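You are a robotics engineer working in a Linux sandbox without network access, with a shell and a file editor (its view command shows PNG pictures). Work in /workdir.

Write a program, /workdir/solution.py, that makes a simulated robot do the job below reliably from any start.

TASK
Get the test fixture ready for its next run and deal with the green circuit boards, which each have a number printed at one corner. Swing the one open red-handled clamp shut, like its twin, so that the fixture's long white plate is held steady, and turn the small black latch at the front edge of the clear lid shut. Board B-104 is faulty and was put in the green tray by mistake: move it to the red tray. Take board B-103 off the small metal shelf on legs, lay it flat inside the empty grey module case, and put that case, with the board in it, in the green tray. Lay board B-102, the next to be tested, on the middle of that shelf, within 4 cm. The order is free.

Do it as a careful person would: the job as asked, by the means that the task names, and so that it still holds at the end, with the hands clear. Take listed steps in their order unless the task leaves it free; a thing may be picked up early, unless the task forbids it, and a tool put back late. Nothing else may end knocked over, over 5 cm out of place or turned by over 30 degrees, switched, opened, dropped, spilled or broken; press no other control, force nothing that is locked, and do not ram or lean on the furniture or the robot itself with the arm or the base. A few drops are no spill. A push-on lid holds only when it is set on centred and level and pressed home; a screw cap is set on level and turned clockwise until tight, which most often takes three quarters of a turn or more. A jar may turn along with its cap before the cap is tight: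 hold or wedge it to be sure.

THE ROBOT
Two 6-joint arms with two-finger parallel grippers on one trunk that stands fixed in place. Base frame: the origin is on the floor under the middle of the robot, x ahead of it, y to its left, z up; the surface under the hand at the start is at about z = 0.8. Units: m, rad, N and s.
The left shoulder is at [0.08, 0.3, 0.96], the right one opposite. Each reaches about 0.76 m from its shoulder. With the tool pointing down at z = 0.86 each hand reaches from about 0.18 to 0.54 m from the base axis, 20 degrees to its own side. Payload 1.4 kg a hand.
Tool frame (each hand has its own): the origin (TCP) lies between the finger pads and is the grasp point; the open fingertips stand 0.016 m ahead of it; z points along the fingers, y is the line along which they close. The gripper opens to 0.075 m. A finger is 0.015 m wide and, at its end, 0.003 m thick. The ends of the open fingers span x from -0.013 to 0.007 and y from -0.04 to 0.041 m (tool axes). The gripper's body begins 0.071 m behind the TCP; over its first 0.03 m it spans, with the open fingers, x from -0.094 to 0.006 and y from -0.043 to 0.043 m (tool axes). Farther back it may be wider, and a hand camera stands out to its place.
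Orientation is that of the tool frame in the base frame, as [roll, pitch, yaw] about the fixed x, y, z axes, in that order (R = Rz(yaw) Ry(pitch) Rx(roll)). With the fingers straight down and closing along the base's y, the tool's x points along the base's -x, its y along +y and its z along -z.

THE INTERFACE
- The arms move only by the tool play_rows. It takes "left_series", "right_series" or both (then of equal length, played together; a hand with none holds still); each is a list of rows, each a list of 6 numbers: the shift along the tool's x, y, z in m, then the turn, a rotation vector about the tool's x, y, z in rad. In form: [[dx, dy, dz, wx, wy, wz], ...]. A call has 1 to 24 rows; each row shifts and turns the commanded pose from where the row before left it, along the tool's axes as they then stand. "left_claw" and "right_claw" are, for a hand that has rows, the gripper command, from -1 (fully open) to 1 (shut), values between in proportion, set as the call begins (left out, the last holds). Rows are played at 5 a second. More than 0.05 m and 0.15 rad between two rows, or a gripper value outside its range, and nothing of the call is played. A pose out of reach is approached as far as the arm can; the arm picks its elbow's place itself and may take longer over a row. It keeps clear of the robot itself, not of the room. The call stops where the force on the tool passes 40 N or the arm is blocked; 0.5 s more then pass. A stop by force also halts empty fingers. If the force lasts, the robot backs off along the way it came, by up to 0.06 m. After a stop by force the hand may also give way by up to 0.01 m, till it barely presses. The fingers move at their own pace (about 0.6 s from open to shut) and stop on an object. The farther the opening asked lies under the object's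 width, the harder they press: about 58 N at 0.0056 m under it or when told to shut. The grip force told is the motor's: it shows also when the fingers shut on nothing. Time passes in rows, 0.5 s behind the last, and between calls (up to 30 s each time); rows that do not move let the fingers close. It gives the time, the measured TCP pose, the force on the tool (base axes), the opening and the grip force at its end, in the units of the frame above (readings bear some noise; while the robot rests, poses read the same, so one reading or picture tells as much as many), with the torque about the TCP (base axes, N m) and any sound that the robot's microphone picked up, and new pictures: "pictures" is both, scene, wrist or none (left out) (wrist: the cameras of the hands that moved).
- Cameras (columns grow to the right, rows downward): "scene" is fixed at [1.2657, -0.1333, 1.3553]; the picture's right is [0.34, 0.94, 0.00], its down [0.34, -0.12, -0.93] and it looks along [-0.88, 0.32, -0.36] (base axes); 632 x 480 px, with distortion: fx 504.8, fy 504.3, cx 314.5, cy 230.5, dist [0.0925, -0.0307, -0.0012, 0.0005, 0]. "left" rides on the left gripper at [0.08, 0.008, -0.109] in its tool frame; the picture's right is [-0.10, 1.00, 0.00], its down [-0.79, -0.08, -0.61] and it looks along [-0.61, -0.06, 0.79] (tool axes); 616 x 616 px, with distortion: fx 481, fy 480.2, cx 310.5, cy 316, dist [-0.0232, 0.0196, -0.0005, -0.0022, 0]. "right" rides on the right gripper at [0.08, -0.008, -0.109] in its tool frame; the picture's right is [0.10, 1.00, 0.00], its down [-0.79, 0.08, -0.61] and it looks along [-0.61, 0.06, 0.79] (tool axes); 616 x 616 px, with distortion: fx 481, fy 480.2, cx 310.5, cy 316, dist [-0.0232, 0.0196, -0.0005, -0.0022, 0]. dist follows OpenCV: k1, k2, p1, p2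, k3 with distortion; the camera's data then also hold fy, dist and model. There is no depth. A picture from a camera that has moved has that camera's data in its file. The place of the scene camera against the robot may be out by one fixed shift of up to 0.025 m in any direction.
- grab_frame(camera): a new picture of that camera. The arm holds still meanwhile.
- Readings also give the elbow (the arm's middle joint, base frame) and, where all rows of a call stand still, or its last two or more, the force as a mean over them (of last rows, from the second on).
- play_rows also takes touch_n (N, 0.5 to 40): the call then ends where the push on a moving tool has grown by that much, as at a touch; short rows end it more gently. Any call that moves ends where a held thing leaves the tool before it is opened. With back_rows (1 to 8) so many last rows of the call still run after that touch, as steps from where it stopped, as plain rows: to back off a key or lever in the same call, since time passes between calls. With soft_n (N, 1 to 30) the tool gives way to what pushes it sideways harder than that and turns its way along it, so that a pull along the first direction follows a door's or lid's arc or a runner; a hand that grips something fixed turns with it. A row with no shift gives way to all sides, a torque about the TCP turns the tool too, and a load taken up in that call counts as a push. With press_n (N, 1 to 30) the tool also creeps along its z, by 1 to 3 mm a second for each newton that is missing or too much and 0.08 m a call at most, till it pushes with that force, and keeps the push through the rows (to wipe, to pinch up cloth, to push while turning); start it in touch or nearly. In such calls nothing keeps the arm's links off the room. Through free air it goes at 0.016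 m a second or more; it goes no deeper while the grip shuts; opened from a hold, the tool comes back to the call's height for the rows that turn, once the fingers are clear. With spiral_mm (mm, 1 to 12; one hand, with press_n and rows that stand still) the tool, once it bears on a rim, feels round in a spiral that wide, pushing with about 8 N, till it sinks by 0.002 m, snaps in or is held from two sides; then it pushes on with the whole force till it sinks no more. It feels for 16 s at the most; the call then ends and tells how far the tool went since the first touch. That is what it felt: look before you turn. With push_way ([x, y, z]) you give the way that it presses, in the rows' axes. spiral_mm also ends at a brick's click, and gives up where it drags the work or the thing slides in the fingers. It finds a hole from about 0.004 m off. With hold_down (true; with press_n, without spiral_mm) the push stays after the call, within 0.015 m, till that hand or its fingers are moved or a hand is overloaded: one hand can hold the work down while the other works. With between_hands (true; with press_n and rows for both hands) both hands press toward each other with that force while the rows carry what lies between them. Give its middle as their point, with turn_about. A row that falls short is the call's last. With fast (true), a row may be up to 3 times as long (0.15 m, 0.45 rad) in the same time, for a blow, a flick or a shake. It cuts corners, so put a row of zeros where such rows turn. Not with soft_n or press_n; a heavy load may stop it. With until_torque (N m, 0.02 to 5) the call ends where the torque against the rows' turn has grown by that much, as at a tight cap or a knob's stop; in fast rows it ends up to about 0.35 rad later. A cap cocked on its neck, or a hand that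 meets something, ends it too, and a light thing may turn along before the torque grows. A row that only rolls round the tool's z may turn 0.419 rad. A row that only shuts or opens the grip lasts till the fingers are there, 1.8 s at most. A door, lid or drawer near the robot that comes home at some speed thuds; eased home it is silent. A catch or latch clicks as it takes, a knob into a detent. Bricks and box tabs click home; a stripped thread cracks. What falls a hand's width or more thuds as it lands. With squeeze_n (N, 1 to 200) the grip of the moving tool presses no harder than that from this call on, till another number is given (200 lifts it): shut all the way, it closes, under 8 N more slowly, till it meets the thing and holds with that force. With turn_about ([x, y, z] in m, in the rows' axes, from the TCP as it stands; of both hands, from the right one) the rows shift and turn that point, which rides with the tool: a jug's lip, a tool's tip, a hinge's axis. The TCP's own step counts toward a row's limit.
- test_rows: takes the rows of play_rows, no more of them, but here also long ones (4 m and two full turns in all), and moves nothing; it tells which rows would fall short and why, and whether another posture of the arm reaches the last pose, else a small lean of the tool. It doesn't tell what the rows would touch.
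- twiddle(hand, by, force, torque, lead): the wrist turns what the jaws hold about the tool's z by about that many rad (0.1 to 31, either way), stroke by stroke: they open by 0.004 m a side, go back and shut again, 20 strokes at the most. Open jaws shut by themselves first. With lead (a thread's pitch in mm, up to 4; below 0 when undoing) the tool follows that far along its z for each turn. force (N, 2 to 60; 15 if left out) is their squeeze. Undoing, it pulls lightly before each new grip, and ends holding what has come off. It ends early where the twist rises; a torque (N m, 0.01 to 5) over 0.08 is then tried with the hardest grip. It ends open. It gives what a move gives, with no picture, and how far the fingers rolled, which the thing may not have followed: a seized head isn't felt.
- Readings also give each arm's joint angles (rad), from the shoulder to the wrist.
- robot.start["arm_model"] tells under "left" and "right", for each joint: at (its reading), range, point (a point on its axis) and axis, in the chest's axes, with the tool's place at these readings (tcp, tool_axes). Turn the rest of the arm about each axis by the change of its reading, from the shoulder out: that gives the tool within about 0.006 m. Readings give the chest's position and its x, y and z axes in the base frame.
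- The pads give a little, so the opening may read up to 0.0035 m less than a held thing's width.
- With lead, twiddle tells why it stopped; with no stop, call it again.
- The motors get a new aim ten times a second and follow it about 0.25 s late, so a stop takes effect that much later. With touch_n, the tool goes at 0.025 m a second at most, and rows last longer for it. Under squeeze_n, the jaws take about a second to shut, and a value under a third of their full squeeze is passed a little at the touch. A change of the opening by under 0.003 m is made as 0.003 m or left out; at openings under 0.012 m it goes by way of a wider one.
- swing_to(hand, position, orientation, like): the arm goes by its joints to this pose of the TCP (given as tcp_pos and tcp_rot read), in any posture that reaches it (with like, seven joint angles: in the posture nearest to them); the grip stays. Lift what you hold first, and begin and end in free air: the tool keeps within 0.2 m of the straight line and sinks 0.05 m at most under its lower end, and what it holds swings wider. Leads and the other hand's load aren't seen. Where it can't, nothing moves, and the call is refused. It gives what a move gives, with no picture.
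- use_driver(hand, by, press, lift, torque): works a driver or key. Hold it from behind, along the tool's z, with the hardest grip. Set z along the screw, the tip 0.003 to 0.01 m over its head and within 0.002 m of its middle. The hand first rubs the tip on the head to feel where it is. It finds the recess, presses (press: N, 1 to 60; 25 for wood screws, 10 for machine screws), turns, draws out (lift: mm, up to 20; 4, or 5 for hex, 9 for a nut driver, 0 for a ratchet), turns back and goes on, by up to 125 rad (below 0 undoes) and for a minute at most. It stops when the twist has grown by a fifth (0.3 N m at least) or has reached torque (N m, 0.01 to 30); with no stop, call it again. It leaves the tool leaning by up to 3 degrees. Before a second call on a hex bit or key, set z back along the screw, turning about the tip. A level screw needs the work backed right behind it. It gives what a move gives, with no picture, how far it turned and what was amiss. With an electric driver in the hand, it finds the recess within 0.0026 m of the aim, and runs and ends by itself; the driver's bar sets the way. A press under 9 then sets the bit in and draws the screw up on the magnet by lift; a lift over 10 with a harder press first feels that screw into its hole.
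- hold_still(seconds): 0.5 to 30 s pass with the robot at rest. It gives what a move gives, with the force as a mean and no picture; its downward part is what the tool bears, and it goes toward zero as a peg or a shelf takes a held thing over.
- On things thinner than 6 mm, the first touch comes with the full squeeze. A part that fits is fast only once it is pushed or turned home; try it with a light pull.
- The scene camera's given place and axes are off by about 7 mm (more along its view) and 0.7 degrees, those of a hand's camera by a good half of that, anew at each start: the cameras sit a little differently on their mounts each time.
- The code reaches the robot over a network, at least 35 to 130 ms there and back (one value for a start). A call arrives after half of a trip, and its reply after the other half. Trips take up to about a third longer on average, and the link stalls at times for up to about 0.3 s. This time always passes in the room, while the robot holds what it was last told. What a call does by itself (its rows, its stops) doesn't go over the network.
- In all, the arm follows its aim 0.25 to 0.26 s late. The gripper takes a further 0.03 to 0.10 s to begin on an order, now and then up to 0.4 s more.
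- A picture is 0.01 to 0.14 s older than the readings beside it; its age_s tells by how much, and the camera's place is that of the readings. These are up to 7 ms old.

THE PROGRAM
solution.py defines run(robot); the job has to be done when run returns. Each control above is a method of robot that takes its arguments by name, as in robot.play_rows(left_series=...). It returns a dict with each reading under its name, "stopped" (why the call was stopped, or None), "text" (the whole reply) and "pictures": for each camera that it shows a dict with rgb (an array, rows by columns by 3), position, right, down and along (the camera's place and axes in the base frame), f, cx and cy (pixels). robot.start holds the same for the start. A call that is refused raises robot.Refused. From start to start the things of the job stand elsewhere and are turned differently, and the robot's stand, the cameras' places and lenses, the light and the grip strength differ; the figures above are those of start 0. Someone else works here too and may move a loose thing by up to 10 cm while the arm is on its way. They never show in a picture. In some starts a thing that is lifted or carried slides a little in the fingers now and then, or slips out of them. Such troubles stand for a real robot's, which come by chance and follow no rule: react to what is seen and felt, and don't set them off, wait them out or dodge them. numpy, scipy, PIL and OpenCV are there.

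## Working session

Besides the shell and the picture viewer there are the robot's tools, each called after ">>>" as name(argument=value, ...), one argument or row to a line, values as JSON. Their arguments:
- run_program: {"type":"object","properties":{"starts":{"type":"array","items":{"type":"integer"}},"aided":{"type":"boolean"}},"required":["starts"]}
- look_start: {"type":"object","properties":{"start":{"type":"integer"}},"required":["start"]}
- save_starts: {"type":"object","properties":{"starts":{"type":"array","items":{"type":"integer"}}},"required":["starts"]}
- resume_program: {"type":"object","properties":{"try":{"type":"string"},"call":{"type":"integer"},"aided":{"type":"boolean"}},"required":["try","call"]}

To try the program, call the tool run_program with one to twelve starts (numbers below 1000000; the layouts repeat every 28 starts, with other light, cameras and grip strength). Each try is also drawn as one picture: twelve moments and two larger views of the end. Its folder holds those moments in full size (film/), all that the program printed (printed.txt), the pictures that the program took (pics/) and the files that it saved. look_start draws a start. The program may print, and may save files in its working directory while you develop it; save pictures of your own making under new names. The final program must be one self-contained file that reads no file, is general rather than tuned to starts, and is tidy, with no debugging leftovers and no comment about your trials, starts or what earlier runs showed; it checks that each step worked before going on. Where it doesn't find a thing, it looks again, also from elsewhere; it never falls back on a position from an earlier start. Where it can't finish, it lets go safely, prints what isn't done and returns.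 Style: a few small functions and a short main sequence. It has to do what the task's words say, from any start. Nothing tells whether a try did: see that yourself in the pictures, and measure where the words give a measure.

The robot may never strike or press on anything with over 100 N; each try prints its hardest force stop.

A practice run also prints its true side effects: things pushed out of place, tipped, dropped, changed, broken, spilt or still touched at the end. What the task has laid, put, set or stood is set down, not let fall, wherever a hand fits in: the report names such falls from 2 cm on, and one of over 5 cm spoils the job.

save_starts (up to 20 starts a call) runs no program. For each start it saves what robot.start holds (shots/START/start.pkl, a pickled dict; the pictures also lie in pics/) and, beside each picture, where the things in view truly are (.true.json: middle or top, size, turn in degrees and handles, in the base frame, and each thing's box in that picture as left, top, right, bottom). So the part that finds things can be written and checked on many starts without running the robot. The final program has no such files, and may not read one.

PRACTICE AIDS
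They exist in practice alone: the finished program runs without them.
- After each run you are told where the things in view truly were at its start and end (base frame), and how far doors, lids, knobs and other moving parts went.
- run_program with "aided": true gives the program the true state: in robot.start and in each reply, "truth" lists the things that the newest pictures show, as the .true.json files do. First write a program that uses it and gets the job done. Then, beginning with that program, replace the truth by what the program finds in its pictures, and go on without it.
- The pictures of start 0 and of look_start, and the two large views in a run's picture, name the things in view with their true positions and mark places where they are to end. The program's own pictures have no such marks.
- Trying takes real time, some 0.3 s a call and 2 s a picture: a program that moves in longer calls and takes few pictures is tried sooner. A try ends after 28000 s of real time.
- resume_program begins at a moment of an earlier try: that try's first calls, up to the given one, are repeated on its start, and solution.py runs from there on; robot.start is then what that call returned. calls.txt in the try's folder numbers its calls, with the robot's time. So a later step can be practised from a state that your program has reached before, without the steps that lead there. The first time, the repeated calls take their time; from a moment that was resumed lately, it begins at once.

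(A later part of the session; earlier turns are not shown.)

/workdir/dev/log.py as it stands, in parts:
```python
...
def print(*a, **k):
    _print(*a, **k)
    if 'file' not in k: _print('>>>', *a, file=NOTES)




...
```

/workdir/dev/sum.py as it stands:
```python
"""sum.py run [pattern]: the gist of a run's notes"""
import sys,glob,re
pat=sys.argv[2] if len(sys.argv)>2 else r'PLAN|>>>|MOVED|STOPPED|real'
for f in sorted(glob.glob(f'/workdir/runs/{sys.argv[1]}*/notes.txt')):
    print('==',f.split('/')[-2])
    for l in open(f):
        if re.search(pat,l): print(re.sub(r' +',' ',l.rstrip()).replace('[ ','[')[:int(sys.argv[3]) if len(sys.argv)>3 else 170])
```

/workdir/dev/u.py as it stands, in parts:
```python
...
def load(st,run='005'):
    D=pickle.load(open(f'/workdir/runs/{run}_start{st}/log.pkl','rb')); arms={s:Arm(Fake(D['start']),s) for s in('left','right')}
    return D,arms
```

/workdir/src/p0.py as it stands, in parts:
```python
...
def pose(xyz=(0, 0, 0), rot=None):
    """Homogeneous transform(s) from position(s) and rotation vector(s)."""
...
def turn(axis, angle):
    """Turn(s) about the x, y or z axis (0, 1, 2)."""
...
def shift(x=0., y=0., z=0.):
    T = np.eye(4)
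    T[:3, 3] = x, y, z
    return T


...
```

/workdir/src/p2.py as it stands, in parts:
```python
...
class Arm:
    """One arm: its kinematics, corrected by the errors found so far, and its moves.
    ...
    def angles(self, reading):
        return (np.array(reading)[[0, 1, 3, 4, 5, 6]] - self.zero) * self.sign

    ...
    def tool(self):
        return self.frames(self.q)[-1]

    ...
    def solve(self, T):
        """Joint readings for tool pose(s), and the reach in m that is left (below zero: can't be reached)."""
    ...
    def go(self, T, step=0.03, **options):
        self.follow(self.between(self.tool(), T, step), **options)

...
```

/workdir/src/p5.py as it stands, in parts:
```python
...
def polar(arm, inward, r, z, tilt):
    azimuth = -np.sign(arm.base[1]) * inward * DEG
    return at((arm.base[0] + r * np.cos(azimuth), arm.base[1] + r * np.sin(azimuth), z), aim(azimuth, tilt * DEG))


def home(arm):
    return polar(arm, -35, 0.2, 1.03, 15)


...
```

```bash
cd /workdir && ./py dev/show.py 015_start0 43 44 45 48 53 64 raw && sed -n 1,400p runs/015_start0/notes.txt | sed -n '150,185p' | cut -c1-200
```

```text
[196] look#61 l None | HELD tilt 0.5 [3.5 2.5 1.5]-0.0
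[196] vantage [60. 30. 60.] 0.411
[198] held 0.69/0.38 [ 0.2  0.  -0.3]
[198] look#62 l case | case 0.49/0.58[3.9 0.  1. ]-0.3 | HELD tilt 0.5 [ 4.2 -0.5  1.5]-0.4 tilt1
[200] held 0.71/0.38 [0. 0. 0.]
[200] look#63 l None | fused [ 3.5 -0.1  0.1]-0.2 | HELD tilt 1.1 [3.4 0.7 0.6]-0.1 tilt1
[201] settle [-1.2 -0.1 -1.2] [-0.1  0.3 -0.3]
[202] held 0.76/0.38 [ 0.2 -0.  -0.2]
[202] look#64 l None | case 0.57/0.38[ 3.5  0.6 -0.7]-0.0 | fused [ 3.5 -0.1  0.1]-0.2 | HELD tilt 0.4 [2.5 0.6 1.6]-0.1 tilt1
[203] settle [-0.2  0.6 -1.3] [ 0.1  0.1 -0.2]
[204] settle [-0.6  1.  -1.5] [0.1 0.1 0.2]
[205] settle [-1.6  1.3 -1.5] [0.2 0.3 0.1]
[206] settle [-0.9  0.7 -0.6] [ 0.1  0.2 -0.3]
[207] held 0.76/0.38 [ 0.3  0.2 -0.4]
[207] look#65 l None | case 0.57/0.38[ 4.1  1.  -0.8]0.1 | fused [ 3.4 -0.1  0.1]-0.2 | HELD tilt 0.4 [2.7 1.6 2.3]0.1 tilt1
[208] settle [0.4 0.2 0.5] [-0.   0.1 -0. ]
[209] held 0.75/0.38 [-0.4 -0.2  0.5]
[209] look#66 l None | case 0.51/0.33[ 4.7  0.3 -1.2]0.1 | fused [ 3.3 -0.1  0.1]-0.2 | HELD tilt 0.2 [3.2 0.2 1.7]-0.0 tilt1
[210] settle [ 3.3 -2.4 14.3] [-0.3 -1.3  0.2]
[211] settle [ 2.3 -2.9 12.6] [ 0.  -1.3  0.2]
[212] vantage [60. 30. 60.] 0.411
[214] held 0.68/0.38 [-0.5 -0.1  0.3]
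[214] look#67 l case | case 0.50/0.57[3.7 0.1 0.6]-0.0 | HELD tilt 0.5 [4.1 0.1 1. ]0.2 tilt1
[216] held 0.70/0.38 [ 0.3  0.1 -0.3]
[216] look#68 l None | fused [ 3.4 -0.1  0.1]-0.1 | HELD tilt 0.7 [3.1 0.6 1.3]0.5
[217] settle [-0.8 -0.4 -1.5] [-0.1  0.3 -0.2]
[218] held 0.76/0.38 [ 0.2  0.1 -0.3]
[218] look#69 l None | case 0.56/0.38[ 3.8  0.4 -1.1]0.0 | fused [ 3.3 -0.1  0. ]-0.1 | HELD tilt 0.4 [2.8 1.4 1.4]-0.0 tilt1
[219] settle [-1.3  0.4 -1.7] [-0.1  0.4 -0.1]
[220] settle [-0.6  0.2 -1.3] [ 0.1  0.2 -0.1]
[221] settle [ 1.5 -0.2 -0.2] [-0.2 -0.2  0.4]
[222] settle [-0.2  0.3 -0.1] [0.  0.1 0.2]
[223] held 0.74/0.38 [-0.2 -0.1  0.2]
[223] look#70 l None | case 0.46/0.33[ 4.5  0.2 -1.9]0.2 | fused [ 3.2 -0.1  0. ]-0.1 | HELD tilt 0.1 [2.4 0.5 1.3]-0.2 tilt1
[224] settle [-2.   1.8  3.7] [ 0.1  0.3 -0.5]
[225] settle [-2.6  1.3  3.3] [ 0.2  0.3 -0.3]
```

View /workdir/v/a.png

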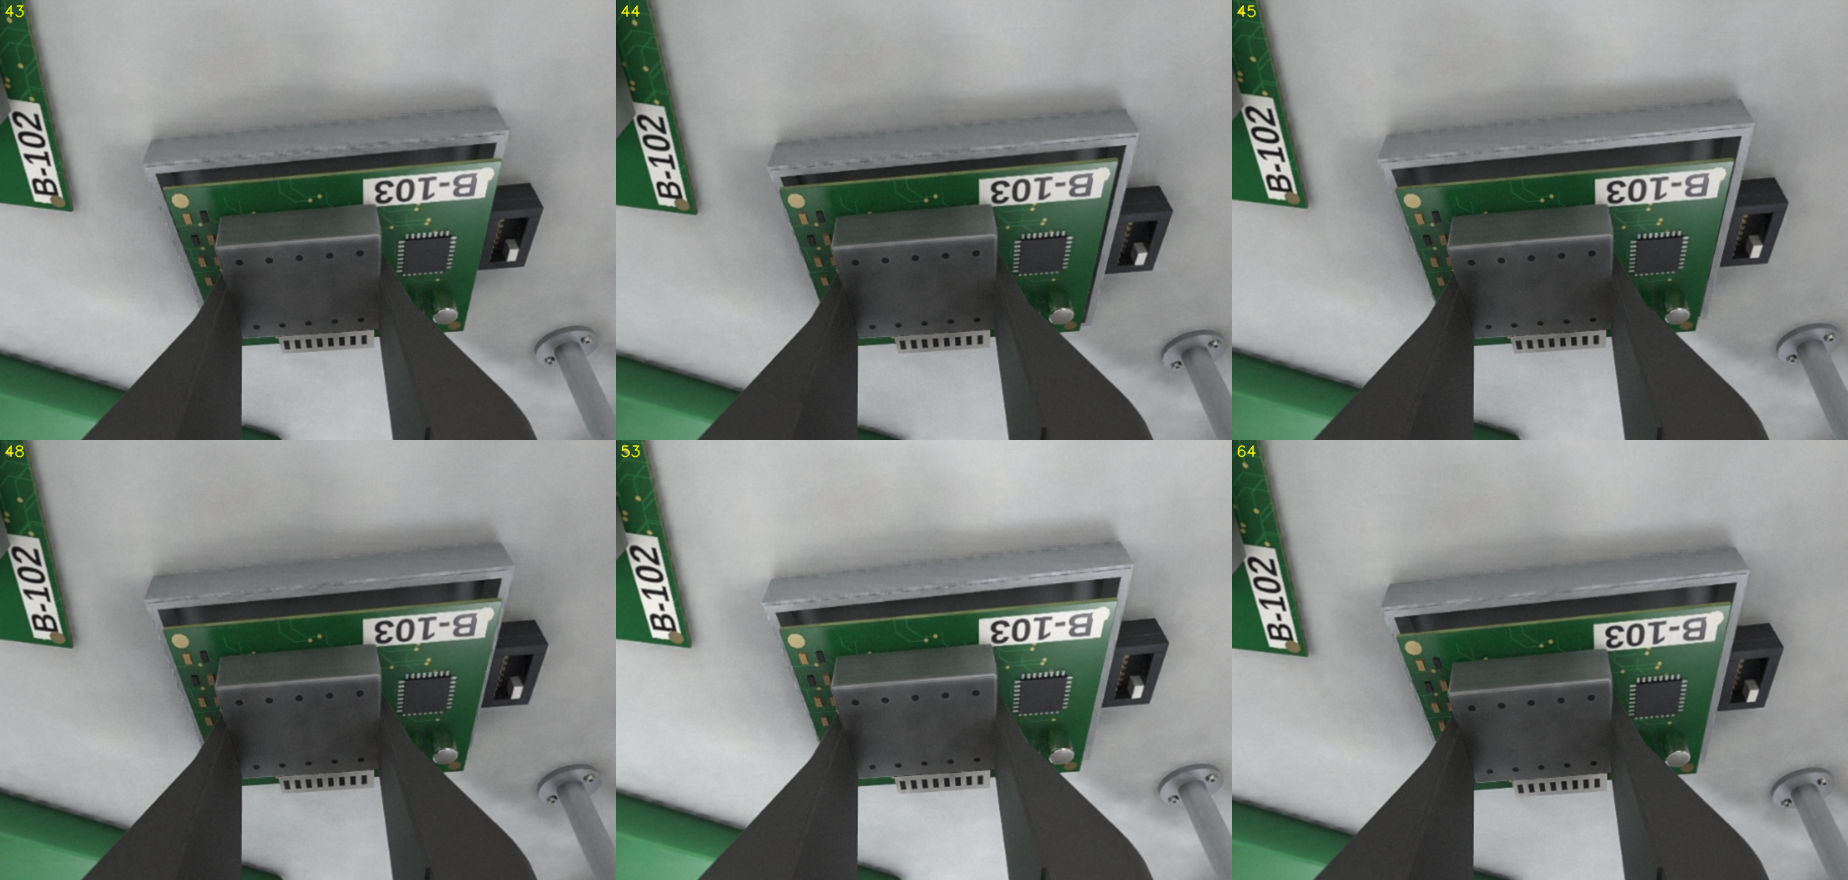

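```bash
cd /workdir && cat build.py && ls dev && head -5 runs/015_start0/calls.txt | cut -c1-300 && cp -r src src_v3
```

```text
"""build.py [dev files...]: joins src/p*.py into solution.py; with dev files, keeps #DEV lines and appends them."""
import sys,glob,re
dev=sys.argv[1:]; out=[]
for f in sorted(glob.glob('/workdir/src/p?.py'))+[f'/workdir/dev/{d}.py' for d in dev]:
    L=[l for l in open(f).read().split('\n') if not re.match(r'from (p\d|u) import \*',l) and (dev or not l.rstrip().endswith('#DEV'))]
    out.append('\n'.join(L).strip('\n'))
open('/workdir/solution.py','w').write('\n\n\n'.join(out)+'\n')
import py_compile; py_compile.compile('/workdir/solution.py',doraise=True); print(sum(o.count('\n')+3 for o in out),'lines')
R.pkl
bench.py
cal0.pkl
cal11.pkl
cal12.pkl
cam.py
dims.py
e1.py
e2.py
e3.py
e4.py
e5.py
e6.py
ed.py
kin0.py
lev.py
levers.pkl
levers2.pkl
log.py
mock.py
mont.py
p0.py
p1.py
show.py
sight.pkl
sum.py
t1.py
t10.py
t11.py
t12.py
t13.py
t14.py
t15.py
t16.py
t17.py
t18.py
t19.py
t2.py
t20.py
t21.py
t22.py
t23.py
t24.py
t25.py
t26.py
t27.py
t28.py
t3.py
t30.py
t31.py
t32.py
t33.py
t34.py
t35.py
t36.py
t37.py
t38.py
t39.py
t4.py
t40.py
t41.py
t42.py
t43.py
t5.py
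t6.py
t7.py
t8.py
t9.py
u.py
1 3.0 s play_rows
2 5.5 s play_rows
3 5.6 s grab_frame
4 7.8 s play_rows
5 7.9 s grab_frame
```

```bash
cd /workdir && cat > dev/e7.py <<'EOF'
import pickle
REC = []
_play = Arm.play
def note(*a): pass
def play(self, rows, **o):
    q0 = self.q.copy()
    r = _play(self, rows, **o)
    for row in rows: self.cmd = self.cmd @ pose(row[:3], row[3:])
    REC.append(dict(side=self.side, tag=TAG[0], q0=q0, q=self.q.copy(), m=self.angles(r[self.side + "_joint angles"]), aim=self.solve(self.cmd)[0], T=self.tool(), n=len(rows)))
    return r
Arm.play = play
TAG = ['']
def run(robot):
    rng = np.random.default_rng(1)
    for side in ('left', 'right'):
        arm = Arm(robot, side); arm.cmd = arm.tool()
        for inward, r, tilt, roll in ((20, .3, 10, .3), (10, .24, 0, -.5), (30, .33, 30, 0)):
            T0 = polar(arm, inward, r, .885, tilt) @ turn(2, roll)
            for rep in range(3):
                TAG[0] = 'far'; arm.go(pose(rng.normal(0, .01, 3) + (0, 0, .06)) @ T0)
                TAG[0] = 'hover'; arm.go(shift(z=.03) @ T0)
                for z in (.02, .016, .012, .009, .006, .003, 0):
                    TAG[0] = f'down'; G = shift(z=z) @ T0; arm.go(G, .006); REC[-1]['goal'] = G
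                for k in range(4):
                    TAG[0] = f'side'; G = pose(rng.normal(0, .0015, 3) * (1, 1, .5)) @ T0; arm.go(G, .006); REC[-1]['goal'] = G
        arm.go(home(arm))
    pickle.dump(REC, open('rec.pkl', 'wb'))
EOF
python3 build.py e7
```

```text
1264 lines
```

>>> run_program(
  starts=[0,4],
)

```text
start 0: the program ran to its end; ended at 302 s after 236 calls; force stops 0; side effects: none; picture: runs/016_start0/film.png
truly, at the start (base frame, m): console-side clamp lever middle [0.78, 0.391, 0.932], turned to 58.0 degrees (shut 0.0, open 58.0); lid latch middle [0.677, -0.066, 0.936], turned to 90.0 degrees (shut 0.0, open 90.0); circuit board middle [0.4, -0.03, 0.813], turned 90.0 degrees; circuit board middle [0.605, 0.225, 0.97], turned -19.0 degrees; grey module case middle [0.417, 0.193, 0.807], turned -50.0 degrees; green tray top [0.4, -0.03, 0.803], turned 90.0 degrees; circuit board middle [0.279, 0.175, 0.809], turned 115.0 degrees; pick-off shelf top [0.59, 0.226, 0.961], turned 90.0 degrees; reject tray middle [0.321, 0.405, 0.811], turned 18.0 degrees; grey case cover middle [0.55, -0.285, 0.806], turned 94.0 degrees; electronics module middle [0.562, 0.385, 0.81], turned 93.0 degrees; module cover middle [0.57, 0.385, 0.818], turned 93.0 degrees; programming plug middle [0.5, 0.495, 0.847], turned 90.0 degrees; programming lead middle [0.622, 0.423, 0.813]; flash button middle [0.502, 0.548, 0.835], slid to -0.0 (shut 0.0, open 0.004); pass tray middle [0.4, -0.03, 0.811], turned 90.0 degrees
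truly, at the end (base frame, m): console-side clamp lever middle [0.78, 0.391, 0.932], turned to 58.0 degrees (shut 0.0, open 58.0); lid latch middle [0.677, -0.066, 0.936], turned to 90.0 degrees (shut 0.0, open 90.0); circuit board middle [0.4, -0.03, 0.813], turned 90.0 degrees; circuit board middle [0.605, 0.225, 0.97], turned -19.0 degrees; grey module case middle [0.417, 0.193, 0.807], turned -50.0 degrees; green tray top [0.4, -0.03, 0.803], turned 90.0 degrees; circuit board middle [0.279, 0.175, 0.809], turned 115.0 degrees; pick-off shelf top [0.59, 0.226, 0.961], turned 90.0 degrees; reject tray middle [0.321, 0.405, 0.811], turned 18.0 degrees; programming plug middle [0.5, 0.495, 0.847], turned 90.0 degrees; flash button middle [0.502, 0.548, 0.835], slid to -0.0 (shut 0.0, open 0.004); emergency stop button middle [0.51, 0.635, 0.886], slid to 0.0 (shut 0.0, open 0.008); grey case cover middle [0.55, -0.285, 0.806], turned 94.0 degrees; module cover middle [0.57, 0.385, 0.818], turned 93.0 degrees; electronics module middle [0.562, 0.385, 0.81], turned 93.0 degrees; board tray middle [0.57, -0.545, 0.811], turned 90.0 degrees
truly, parts that move: console-side clamp lever turns from 0 (shut) to 58 (open) degrees: 58 at the start, 58 to 58 on the way, 58 at the end; lid latch turns from 0 (shut) to 90 (open) degrees: 90 at the start, 90 to 90 on the way, 90 at the end; flash button slides from 0 (shut) to 4 (open) mm: -0 at the start, -0 to -0 on the way, -0 at the end; tray-side clamp arm turns from 0 (shut) to 90 (open) degrees: 0 at the start, 0 to 0 on the way, 0 at the end; emergency stop button slides from 0 (shut) to 8 (open) mm: 0 at the start, 0 to 0 on the way, 0 at the end

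start 4: the program ran to its end; ended at 304 s after 236 calls; force stops 0; side effects: none; picture: runs/016_start4/film.png
truly, at the start (base frame, m): console-side clamp lever middle [0.78, 0.391, 0.932], turned to 58.0 degrees (shut 0.0, open 58.0); lid latch middle [0.677, -0.066, 0.936], turned to 90.0 degrees (shut 0.0, open 90.0); circuit board middle [0.4, -0.03, 0.813], turned 90.0 degrees; red tray top [0.339, 0.386, 0.803], turned -81.0 degrees; circuit board middle [0.619, 0.189, 0.97], turned -99.0 degrees; grey module case middle [0.404, 0.174, 0.807], turned -89.0 degrees; green tray top [0.4, -0.03, 0.803], turned 90.0 degrees; circuit board middle [0.242, 0.151, 0.809], turned 51.0 degrees; pick-off shelf top [0.59, 0.226, 0.961], turned 90.0 degrees; reject tray middle [0.339, 0.386, 0.811], turned -81.0 degrees; grey case cover middle [0.55, -0.285, 0.806], turned 94.0 degrees; electronics module middle [0.562, 0.385, 0.81], turned 93.0 degrees; module cover middle [0.57, 0.385, 0.818], turned 93.0 degrees; programming plug middle [0.5, 0.495, 0.847], turned 90.0 degrees; programming lead middle [0.622, 0.423, 0.813]; flash button middle [0.502, 0.548, 0.835], slid to -0.0 (shut 0.0, open 0.004)
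truly, at the end (base frame, m): console-side clamp lever middle [0.78, 0.391, 0.932], turned to 58.0 degrees (shut 0.0, open 58.0); lid latch middle [0.677, -0.066, 0.936], turned to 90.0 degrees (shut 0.0, open 90.0); circuit board middle [0.4, -0.03, 0.813], turned 90.0 degrees; red tray top [0.339, 0.386, 0.803], turned -81.0 degrees; circuit board middle [0.619, 0.189, 0.97], turned -99.0 degrees; grey module case middle [0.404, 0.174, 0.807], turned -89.0 degrees; green tray top [0.4, -0.03, 0.803], turned 90.0 degrees; circuit board middle [0.242, 0.151, 0.809], turned 51.0 degrees; pick-off shelf top [0.59, 0.226, 0.961], turned 90.0 degrees; reject tray middle [0.339, 0.386, 0.811], turned -81.0 degrees; programming plug middle [0.5, 0.495, 0.847], turned 90.0 degrees; flash button middle [0.502, 0.548, 0.835], slid to -0.0 (shut 0.0, open 0.004); emergency stop button middle [0.51, 0.635, 0.886], slid to 0.0 (shut 0.0, open 0.008); module cover middle [0.57, 0.385, 0.818], turned 93.0 degrees; electronics module middle [0.562, 0.385, 0.81], turned 93.0 degrees; grey case cover middle [0.55, -0.285, 0.806], turned 94.0 degrees
truly, parts that move: console-side clamp lever turns from 0 (shut) to 58 (open) degrees: 58 at the start, 58 to 58 on the way, 58 at the end; lid latch turns from 0 (shut) to 90 (open) degrees: 90 at the start, 90 to 90 on the way, 90 at the end; flash button slides from 0 (shut) to 4 (open) mm: -0 at the start, -0 to -0 on the way, -0 at the end; emergency stop button slides from 0 (shut) to 8 (open) mm: 0 at the start, 0 to 0 on the way, 0 at the end
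```

```bash
cd /workdir && cat > dev/t44.py <<'EOF'
import pickle,numpy as np,sys
np.set_printoptions(precision=1,suppress=True,linewidth=220,floatmode='fixed')
R=pickle.load(open('/workdir/runs/016_start0/rec.pkl','rb'))
f=lambda v:' '.join(f'{x:5.1f}' for x in v)
pm=None
for r in R[:52]:
    print(f"{r['tag']:6s}dm",f((r['m']-pm)*1000) if pm is not None else '',' lag',f((r['aim']-r['m'])*1000),' err',f((r['T']-r['goal'])[:3,3]*1000) if 'goal' in r else '')
    pm=r['m']
EOF
python3 dev/t44.py
```

```text
far   dm   lag  -4.7  -8.2   3.7   3.5  -0.7   4.1  err 
hover dm -31.0  18.0 114.0 -129.0  -8.0 -26.0  lag  -3.3  12.5  -1.5   1.2 -10.4  -7.9  err 
down  dm   1.0  23.0  17.0 -28.0  -2.0  -7.0  lag  -3.0   4.2  10.9 -10.4 -13.8  -3.9  err  -1.1  -0.8  -1.2
down  dm  -1.0   0.0  18.0 -25.0 -11.0   3.0  lag  -0.6  -9.0   9.2  -8.7  -6.2   4.4  err  -0.0   0.9  -1.4
down  dm   1.0   0.0   8.0 -14.0   7.0   6.0  lag  -0.2  -8.0  10.6  -8.9   3.4  -0.6  err   0.6   0.1   0.7
down  dm   0.0   3.0  11.0 -10.0   2.0  -4.0  lag   1.2   6.9   9.2 -10.9   4.8  -4.1  err  -0.8   0.2   0.2
down  dm   2.0   7.0   5.0 -14.0   0.0   0.0  lag   0.6   5.4  10.9 -11.0   6.2  -5.0  err   0.4  -0.3   0.0
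down  dm  -2.0   2.0  12.0 -12.0   0.0   0.0  lag   4.0   6.0   8.5 -10.9   7.6  -5.9  err  -0.7   0.1  -0.4
down  dm   2.0   0.0  14.0 -20.0   4.0  -3.0  lag   3.3  10.6  -0.0  -2.9   5.0  -3.8  err  -0.9  -0.7  -0.7
side  dm   2.0   0.0   0.0   4.0  -6.0   3.0  lag   4.4  -9.4   0.6   4.8  -5.4   4.1  err   0.6  -0.8  -1.0
side  dm   2.0   0.0  -5.0   9.0   0.0   0.0  lag   4.3  -9.0  -3.5   0.2  -4.5   4.7  err  -0.8   0.5   0.2
side  dm   0.0   2.0  -2.0  -4.0   0.0   0.0  lag   3.4   8.7  -8.2  -1.9  -3.8   4.5  err  -0.7   0.7  -0.0
side  dm  -6.0   3.0   2.0  -2.0   0.0  -2.0  lag  -3.8   5.6   5.2  -3.9  -3.6  -4.0  err   0.2   0.6  -0.6
far   dm  16.0 -35.0 -195.0 231.0   2.0  14.0  lag  -0.2  -8.9  -7.8   0.7  -3.7  -0.1  err 
hover dm -12.0  -7.0 110.0 -112.0   0.0 -10.0  lag  -6.1  -2.2   1.5  -1.7  -3.0  -6.3  err 
down  dm  -5.0  12.0  31.0 -38.0   0.0  -2.0  lag  -4.6  12.7   1.9  -4.4  -2.4  -7.1  err  -1.1   0.2   0.3
down  dm   0.0   9.0  12.0 -20.0   0.0   0.0  lag  -3.2  12.9  -0.8  -0.6  -1.8  -8.0  err  -0.6  -0.0  -1.1
down  dm   0.0   5.0  11.0 -10.0   0.0  -5.0  lag  -1.8  12.9  -0.7  -5.1  -1.2  -4.0  err  -2.1   0.3  -1.1
down  dm   1.0   4.0  10.0 -17.0   0.0   5.0  lag  -1.4  12.6  -2.5  -2.2  -0.7   2.4  err  -1.4   0.3  -1.6
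down  dm   0.0   7.0   0.0  -7.0   0.0   0.0  lag  -0.0   9.1  -0.8  -4.9  -0.1   1.5  err  -0.2  -0.2  -0.6
down  dm   0.0   0.0  11.0 -14.0   0.0   0.0  lag   1.4   9.6   2.5  -4.9   0.5   0.6  err  -0.5  -0.1  -0.2
down  dm   0.0   3.0   8.0 -13.0   0.0   0.0  lag   2.7  11.3   2.3  -3.8   1.1  -0.3  err  -0.2  -0.2   0.1
side  dm   0.0   0.0   9.0  -3.0  -2.0  -3.0  lag   1.5   9.6  -2.7  -0.4   3.3  -3.5  err  -1.2   0.9  -2.0
side  dm   7.0  -1.0  -2.0   7.0   2.0   5.0  lag   5.0  -7.6  -9.6   0.3   2.8   5.7  err  -2.3   0.3  -2.0
side  dm -19.0  -2.0   2.0  -4.0   2.0 -14.0  lag  -4.4 -12.6   7.1  -5.1  -1.0  -7.0  err  -0.2   0.0  -1.1
side  dm  18.0  -2.0  -5.0  -3.0   0.0  14.0  lag   2.1  -8.8  -8.9  -0.8  -1.6   2.4  err   0.5   0.3   0.4
far   dm -11.0  37.0 -271.0 237.0  -2.0  -7.0  lag  -5.1  12.5 -15.5   6.9  -1.4  -7.7  err 
hover dm  14.0 -68.0 178.0 -113.0   2.0   9.0  lag  -1.3  -5.6   7.2  -5.0  -4.0  -0.1  err 
down  dm  -7.0   8.0  37.0 -42.0  -2.0  -4.0  lag  -5.2  12.7   3.0  -3.3  -2.6  -5.9  err  -0.4   0.6   0.3
down  dm  -2.0  21.0   2.0  -9.0   0.0   0.0  lag  -4.8   0.9   8.2  -8.6  -3.2  -6.9  err  -0.3  -0.0  -2.0
down  dm   0.0  -5.0  22.0 -28.0   0.0   0.0  lag  -4.4  -7.2   2.7  -1.8  -3.8  -7.8  err  -0.3  -0.1  -1.9
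down  dm   0.0   0.0   0.0  -1.0   0.0   0.0  lag  -4.0  -5.5   5.3  -7.2  -4.4  -8.7  err  -0.1  -0.1   1.1
down  dm   0.0   2.0   9.0 -20.0   0.0  -5.0  lag  -3.6   8.8   6.9  -3.2  -5.0  -4.6  err   1.5  -1.0   1.4
down  dm  -1.0   3.0  12.0  -7.0  -3.0   2.0  lag  -2.2  13.3   4.5  -4.1  -2.6   5.5  err  -0.7   0.1   0.7
down  dm   1.0   9.0   7.0 -14.0   1.0   5.0  lag  -1.8  13.0   3.0  -3.0  -2.0   2.5  err  -0.2   0.1  -0.4
side  dm   6.0  17.0 -12.0   6.0   0.0   2.0  lag   7.3   3.8  -8.0  -0.3   4.8   4.9  err  -1.7  -0.5  -2.9
side  dm -14.0 -12.0   5.0  -9.0   4.0 -11.0  lag  -3.2 -12.6   7.6   0.7   0.9  -6.9  err   1.9  -1.1  -0.4
side  dm   5.0  -3.0   4.0   2.0   0.0   0.0  lag   4.5 -11.1   6.7   1.5  -0.6  -6.0  err  -0.4  -0.9   0.2
side  dm   3.0  -2.0   0.0   0.0   0.0   0.0  lag   4.6  -9.8   6.4   3.6  -1.9  -4.2  err   0.4  -0.5   0.3
far   dm 299.0 -127.0 -73.0 373.0   5.0 -675.0  lag   2.2  -9.5  -4.8   3.5   4.8  -7.1  err 
hover dm  -9.0  14.0  82.0 -101.0   4.0  -6.0  lag  -0.9   8.7   5.4  -2.5   2.4  -3.5  err 
down  dm   2.0  24.0  31.0 -40.0  -2.0   7.0  lag  -0.9   1.0   7.4  -4.1   2.0   0.5  err   0.1  -0.7  -1.2
down  dm   3.0  -2.0  17.0 -19.0  -2.0  -1.0  lag  -1.9  -5.8   3.9  -1.2  -6.2  -6.7  err  -0.6  -0.3  -1.0
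down  dm   0.0   4.0   9.0 -16.0  -3.0  -6.0  lag  -0.9   4.3   2.5  -0.7  -4.4  -3.2  err   0.2  -0.1  -0.3
down  dm   0.0   5.0   0.0  -5.0   0.0   0.0  lag   0.1   3.7   9.2  -8.0  -2.6   5.8  err   1.1  -0.2   1.4
down  dm  -1.0   5.0  14.0 -16.0   0.0   4.0  lag   2.0   2.6  10.1  -9.0  -0.8   5.3  err  -0.1   0.1  -0.1
down  dm  -2.0   4.0   7.0 -11.0   0.0   0.0  lag   5.0   3.0  12.0 -11.3   1.0   4.8  err  -0.0   0.1   0.2
down  dm   3.0   7.0  12.0 -22.0   5.0   2.0  lag   3.0   0.5   9.7  -4.0  -2.2   2.3  err   0.6  -0.3  -1.5
side  dm   5.0   0.0 -12.0   8.0   0.0   5.0  lag   4.0  -0.6   1.1   1.2  -2.6  -0.1  err   2.0  -0.4   0.9
side  dm   2.0   0.0   5.0  -3.0   0.0  -2.0  lag   1.4 -12.6  14.0  -3.1  -3.0  -6.1  err   3.3   0.3   0.4
side  dm -10.0   0.0  -7.0   7.0   0.0  -9.0  lag  -9.2 -11.7  -1.1   0.4  -3.4  -7.9  err   1.3   1.2   1.0
side  dm  -9.0  -6.0  13.0  -7.0   0.0   0.0  lag  -6.9  -8.1   3.5  -1.9  -3.8 -11.1  err  -0.0  -0.5   0.5
```

```bash
cd /workdir && python3 dev/sum.py 015_start17 'PLAN|>>>|MOVED|STOPPED|real|look#|gripped' 200 | awk -F'[][]' '($2+0>=300 && $2+0<=400) || /^>>>/' | head -70
```

```text
>>> B-104: it is no longer where it was
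>>> B-103: the goal is out of reach with this grip
>>> B-103: the goal is out of reach with this grip
>>> B-103: the goal is out of reach with this grip
[301] look#89 r B-102 | B-102 0.74/0.61[-12.8 -1.9 0.5]-0.3
[301] PLAN B-102 right 0.0458 10 True [0.6 5.2 inf]
[304] look#90 r B-102 | B-102 0.67/0.53[-11.8 -2.6 0.6]-0.4
[308] gripped 44.9 45.8
[310] look#91 r None | HELD tilt 0.3 [-11.4 -2.5 1.5]-1.1
[312] look#92 r None | HELD tilt 0.8 [-11.4 -2.8 -0.1]-1.2 tilt1
[314] look#93 r None | HELD tilt 0.2 [-13.4 -1.8 0.1]-0.7
[318] look#94 r B-102 | B-102 0.80/0.51[-12. -2.6 1.4]-1.0
[320] look#95 r shelf | shelf 0.65/0.75[-11.5 -4.7 -0.5]-0.7
[322] look#96 r B-102 | B-104 0.66/0.43[-11. -0.5 -0.3]-0.6 | B-102 0.83/0.59[-13.5 -2.2 0.4]-1.1
[322] PLAN B-102 left 0.0458 50 False [1.7 1.8 1.8]
[327] look#97 l B-102 | B-102 0.68/0.41[-13.7 -3.5 0.5]-1.1
[332] gripped 45.1 45.8
[334] look#98 l None | HELD tilt 12.3 [-18.6 -15.4 -9.8]-0.2 tilt1
[337] look#99 l None | shelf 0.64/0.70[-11.6 -1.9 0.2]-0.6 | HELD tilt 0.3 [11.5 -23.8 -6.6]0.4 tilt12
[341] look#100 l None | shelf 0.72/0.75[-11. -1.2 0.5]-0.5 | HELD tilt 0.2 [11.7 -22.7 -6.1]0.7 tilt12
[345] look#101 l B-102 | shelf 0.62/0.42[-10.6 -2.5 0.6]-0.3
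[347] MOVED B-102 [-17.8 17. -1.1]
[347] look#102 l B-102 | shelf 0.54/0.75[-11.6 -3.6 0.7]-0.4 | B-102 0.60/0.38[-8.1 -4.1 -0.1]-1.2
[347] PLAN B-102 left 0.0458 50 False [1.7 1.8 1.8]
[349] look#103 l B-102 | shelf 0.69/0.60[-11. -2.9 0. ]-0.3 | B-102 0.61/0.41[-7.4 -4.4 0.1]-0.8
[352] gripped 45.1 45.8
[354] look#104 l None | shelf 0.68/0.72[-10.9 -3.1 1.5]-0.4 | HELD tilt 12.3 [2.5 -15.5 -8.5]0.1 tilt1
[356] look#105 l None | shelf 0.63/0.71[-11.2 -1.2 0.8]-0.6 | HELD tilt 0.5 [15. -25.8 -6.3]-0.5 tilt11
[359] look#106 l None | shelf 0.71/0.75[-12.1 -3.3 0.3]-0.7 | HELD tilt 0.3 [13.6 -28.4 -5.3]-0.4 tilt12
[363] look#107 l B-102 | shelf 0.56/0.50[-11.1 -2.2 0.1]-0.3
[365] MOVED B-102 [-22.7 23.8 -1. ]
[365] look#108 l B-102 | shelf 0.53/0.75[-11.8 -4. 0.1]-0.5 | B-102 0.55/0.40[-7.7 -5.1 -0.7]-0.0
[365] PLAN B-102 left 0.0458 50 False [1.7 1.8 1.8]
[367] look#109 l B-102 | shelf 0.73/0.60[-11.6 -2.7 -0.3]-0.4 | B-102 0.60/0.41[-7.7 -4.8 -0.1]-0.0
[373] gripped 45.1 45.8
[375] look#110 l None | shelf 0.63/0.75[-10.4 -2.3 0.1]-0.1 | HELD tilt 12.3 [2.1 -14.1 -9.7]-0.2 tilt1
[377] look#111 l None | shelf 0.67/0.75[-10.8 -2.5 1.1]-0.2 | HELD tilt 1.3 [5.5 -17.9 -6. ]-0.3 tilt11
[379] look#112 l None | shelf 0.64/0.75[-11.7 -2.3 -0.5]-0.4 | HELD tilt 0.5 [9.4 -22. -9.1]0.1 tilt12
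[384] look#113 l None | shelf 0.69/0.75[-11.9 -2.4 0. ]-0.6 | HELD tilt 0.7 [19.1 -31.7 -5.7]-0.3 tilt12
[389] look#114 l None | shelf 0.74/0.75[-12.2 -2. -0.9]-0.8 | HELD tilt 0.3 [18.7 -31.8 -7. ]-0.3 tilt11
[393] look#115 l B-102 | shelf 0.49/0.49[-11. -2.2 0. ]0.4
[395] MOVED B-102 [-27.3 28. -0.8]
[395] look#116 l B-102 | shelf 0.49/0.75[-10.9 -4.3 0.4]-0.4 | B-102 0.57/0.43[-8.1 -4.6 -0.2]-1.2
[395] PLAN B-102 left 0.0458 50 False [1.7 1.8 1.8]
[397] look#117 l B-102 | shelf 0.69/0.55[-10.8 -3.6 -0.4]-0.5 | B-102 0.58/0.41[-8.8 -4.6 -0.1]-0.5
>>> All done.
```

```bash
cd /workdir && ./py dev/show.py 015_start17 97 98 104 99 100 101; cat dev/t42.py; grep -n "held " runs/015_start17/notes.txt | sed -n 1,200p | awk 'NR>35 && NR<50'
```

```text
"""held bench"""
from show import *
from p6 import *
from multiprocessing import Pool
cv2.setNumThreads(1)
def job2(run):
    D=getlog(run); out=[]; rng=np.random.default_rng(1); H=[(i,l) for i,l in enumerate(D['log']) if l.get('held')]
    for i,l in H:
        if (run,i) not in GOLD: continue
        pic,things,l=restore(D,i); a=pic.arm; G=D['log'][GOLD[run,i]]['held'][1]; sh=a.held.shape
        grip=min(grips(sh),key=lambda g:norm(six(G@g.pose)*(1,1,1,.05,.05,.05)))
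        for kind,d,sw in [('still',rng.normal(0,.001,3),0)]*1+[('small',np.array([rng.normal(0,.002),0,-rng.uniform(.002,.005)]),rng.normal(0,.02)),('big',np.array([rng.normal(0,.004),0,-rng.uniform(.006,.014)]),rng.normal(0,.05))]:
            a.held=Load('x',sh,shift(*d)@turn(1,sw)@G,grip); t=time.time(); f=fit_held(pic)
            e=np.zeros(3) if f.pose is None else (a.lens()@f.pose-G)[:3,3]*1000
            out.append((run,i,kind+(' board' if sh is BOARD else ' case'),f.score,time.time()-t,*e))
    return out
GOLD={}
for run,groups in {'006_start4':[([23],23),(range(28,43,3),33)],'007_start0':[([23,24,25],24),([31,32,33],32),([38,39,40,41],41),([47,48,49,50],49),([72,73,74],73)],'007_start4':[([23,24,25],23),([31,32,33],32),([40,41,42,43,44],43),([51,52,53,54],53),([84,85,86],85)]}.items():
    for idx,g in groups:
        for i in idx: GOLD[run,i]=g
if __name__=='__main__':
    R=sum(Pool(2).map(job2,sorted({r for r,_ in GOLD}),1),[])
    for k in sorted({r[2] for r in R}):
        A=np.array([r[3:8] for r in R if r[2]==k]); ok=A[:,0]>.35; e=norm(A[:,2:],axis=1)
        print(f'{k:12s} n={len(A):3d} found {ok.mean():.2f} t {A[:,1].mean():.2f} err med {np.median(e[ok]):.1f} >2mm {(e[ok]>2).mean():.2f} bad:',sorted({f"{r[0][2]}{r[0][-1]}#{r[1]}:{r[3]:.2f}:{norm(r[5:8]):.0f}" for r in R if r[2]==k and (r[3]<.35 or norm(r[5:8])>2)})[:9])
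266:[337] held 0.66/0.48 [-4.2  0.   8.3]
271:[341] held 0.63/0.39 [-0.1  0.   0.2]
282:[354] held 0.60/0.49 [-1.   0.  18.7]
284:[356] held 0.68/0.49 [-5.8 -0.  11.1]
288:[359] held 0.62/0.50 [-0.2  0.   0.3]
302:[375] held 0.61/0.49 [-1.8 -0.  18.4]
304:[377] held 0.63/0.38 [-0.1  0.   0.5]
307:[379] held 0.68/0.48 [-0.5  0.   5.7]
313:[384] held 0.59/0.50 [-8.4 -0.  11. ]
319:[389] held 0.60/0.50 [-0.1  0.   0.3]
331:[403] held 0.64/0.49 [-1.6  0.  18. ]
333:[405] held 0.67/0.49 [-6.4 -0.  12. ]
336:[407] held 0.62/0.50 [-0.1  0.   0.2]
347:[420] held 0.58/0.49 [-1.8 -0.  17.6]
```

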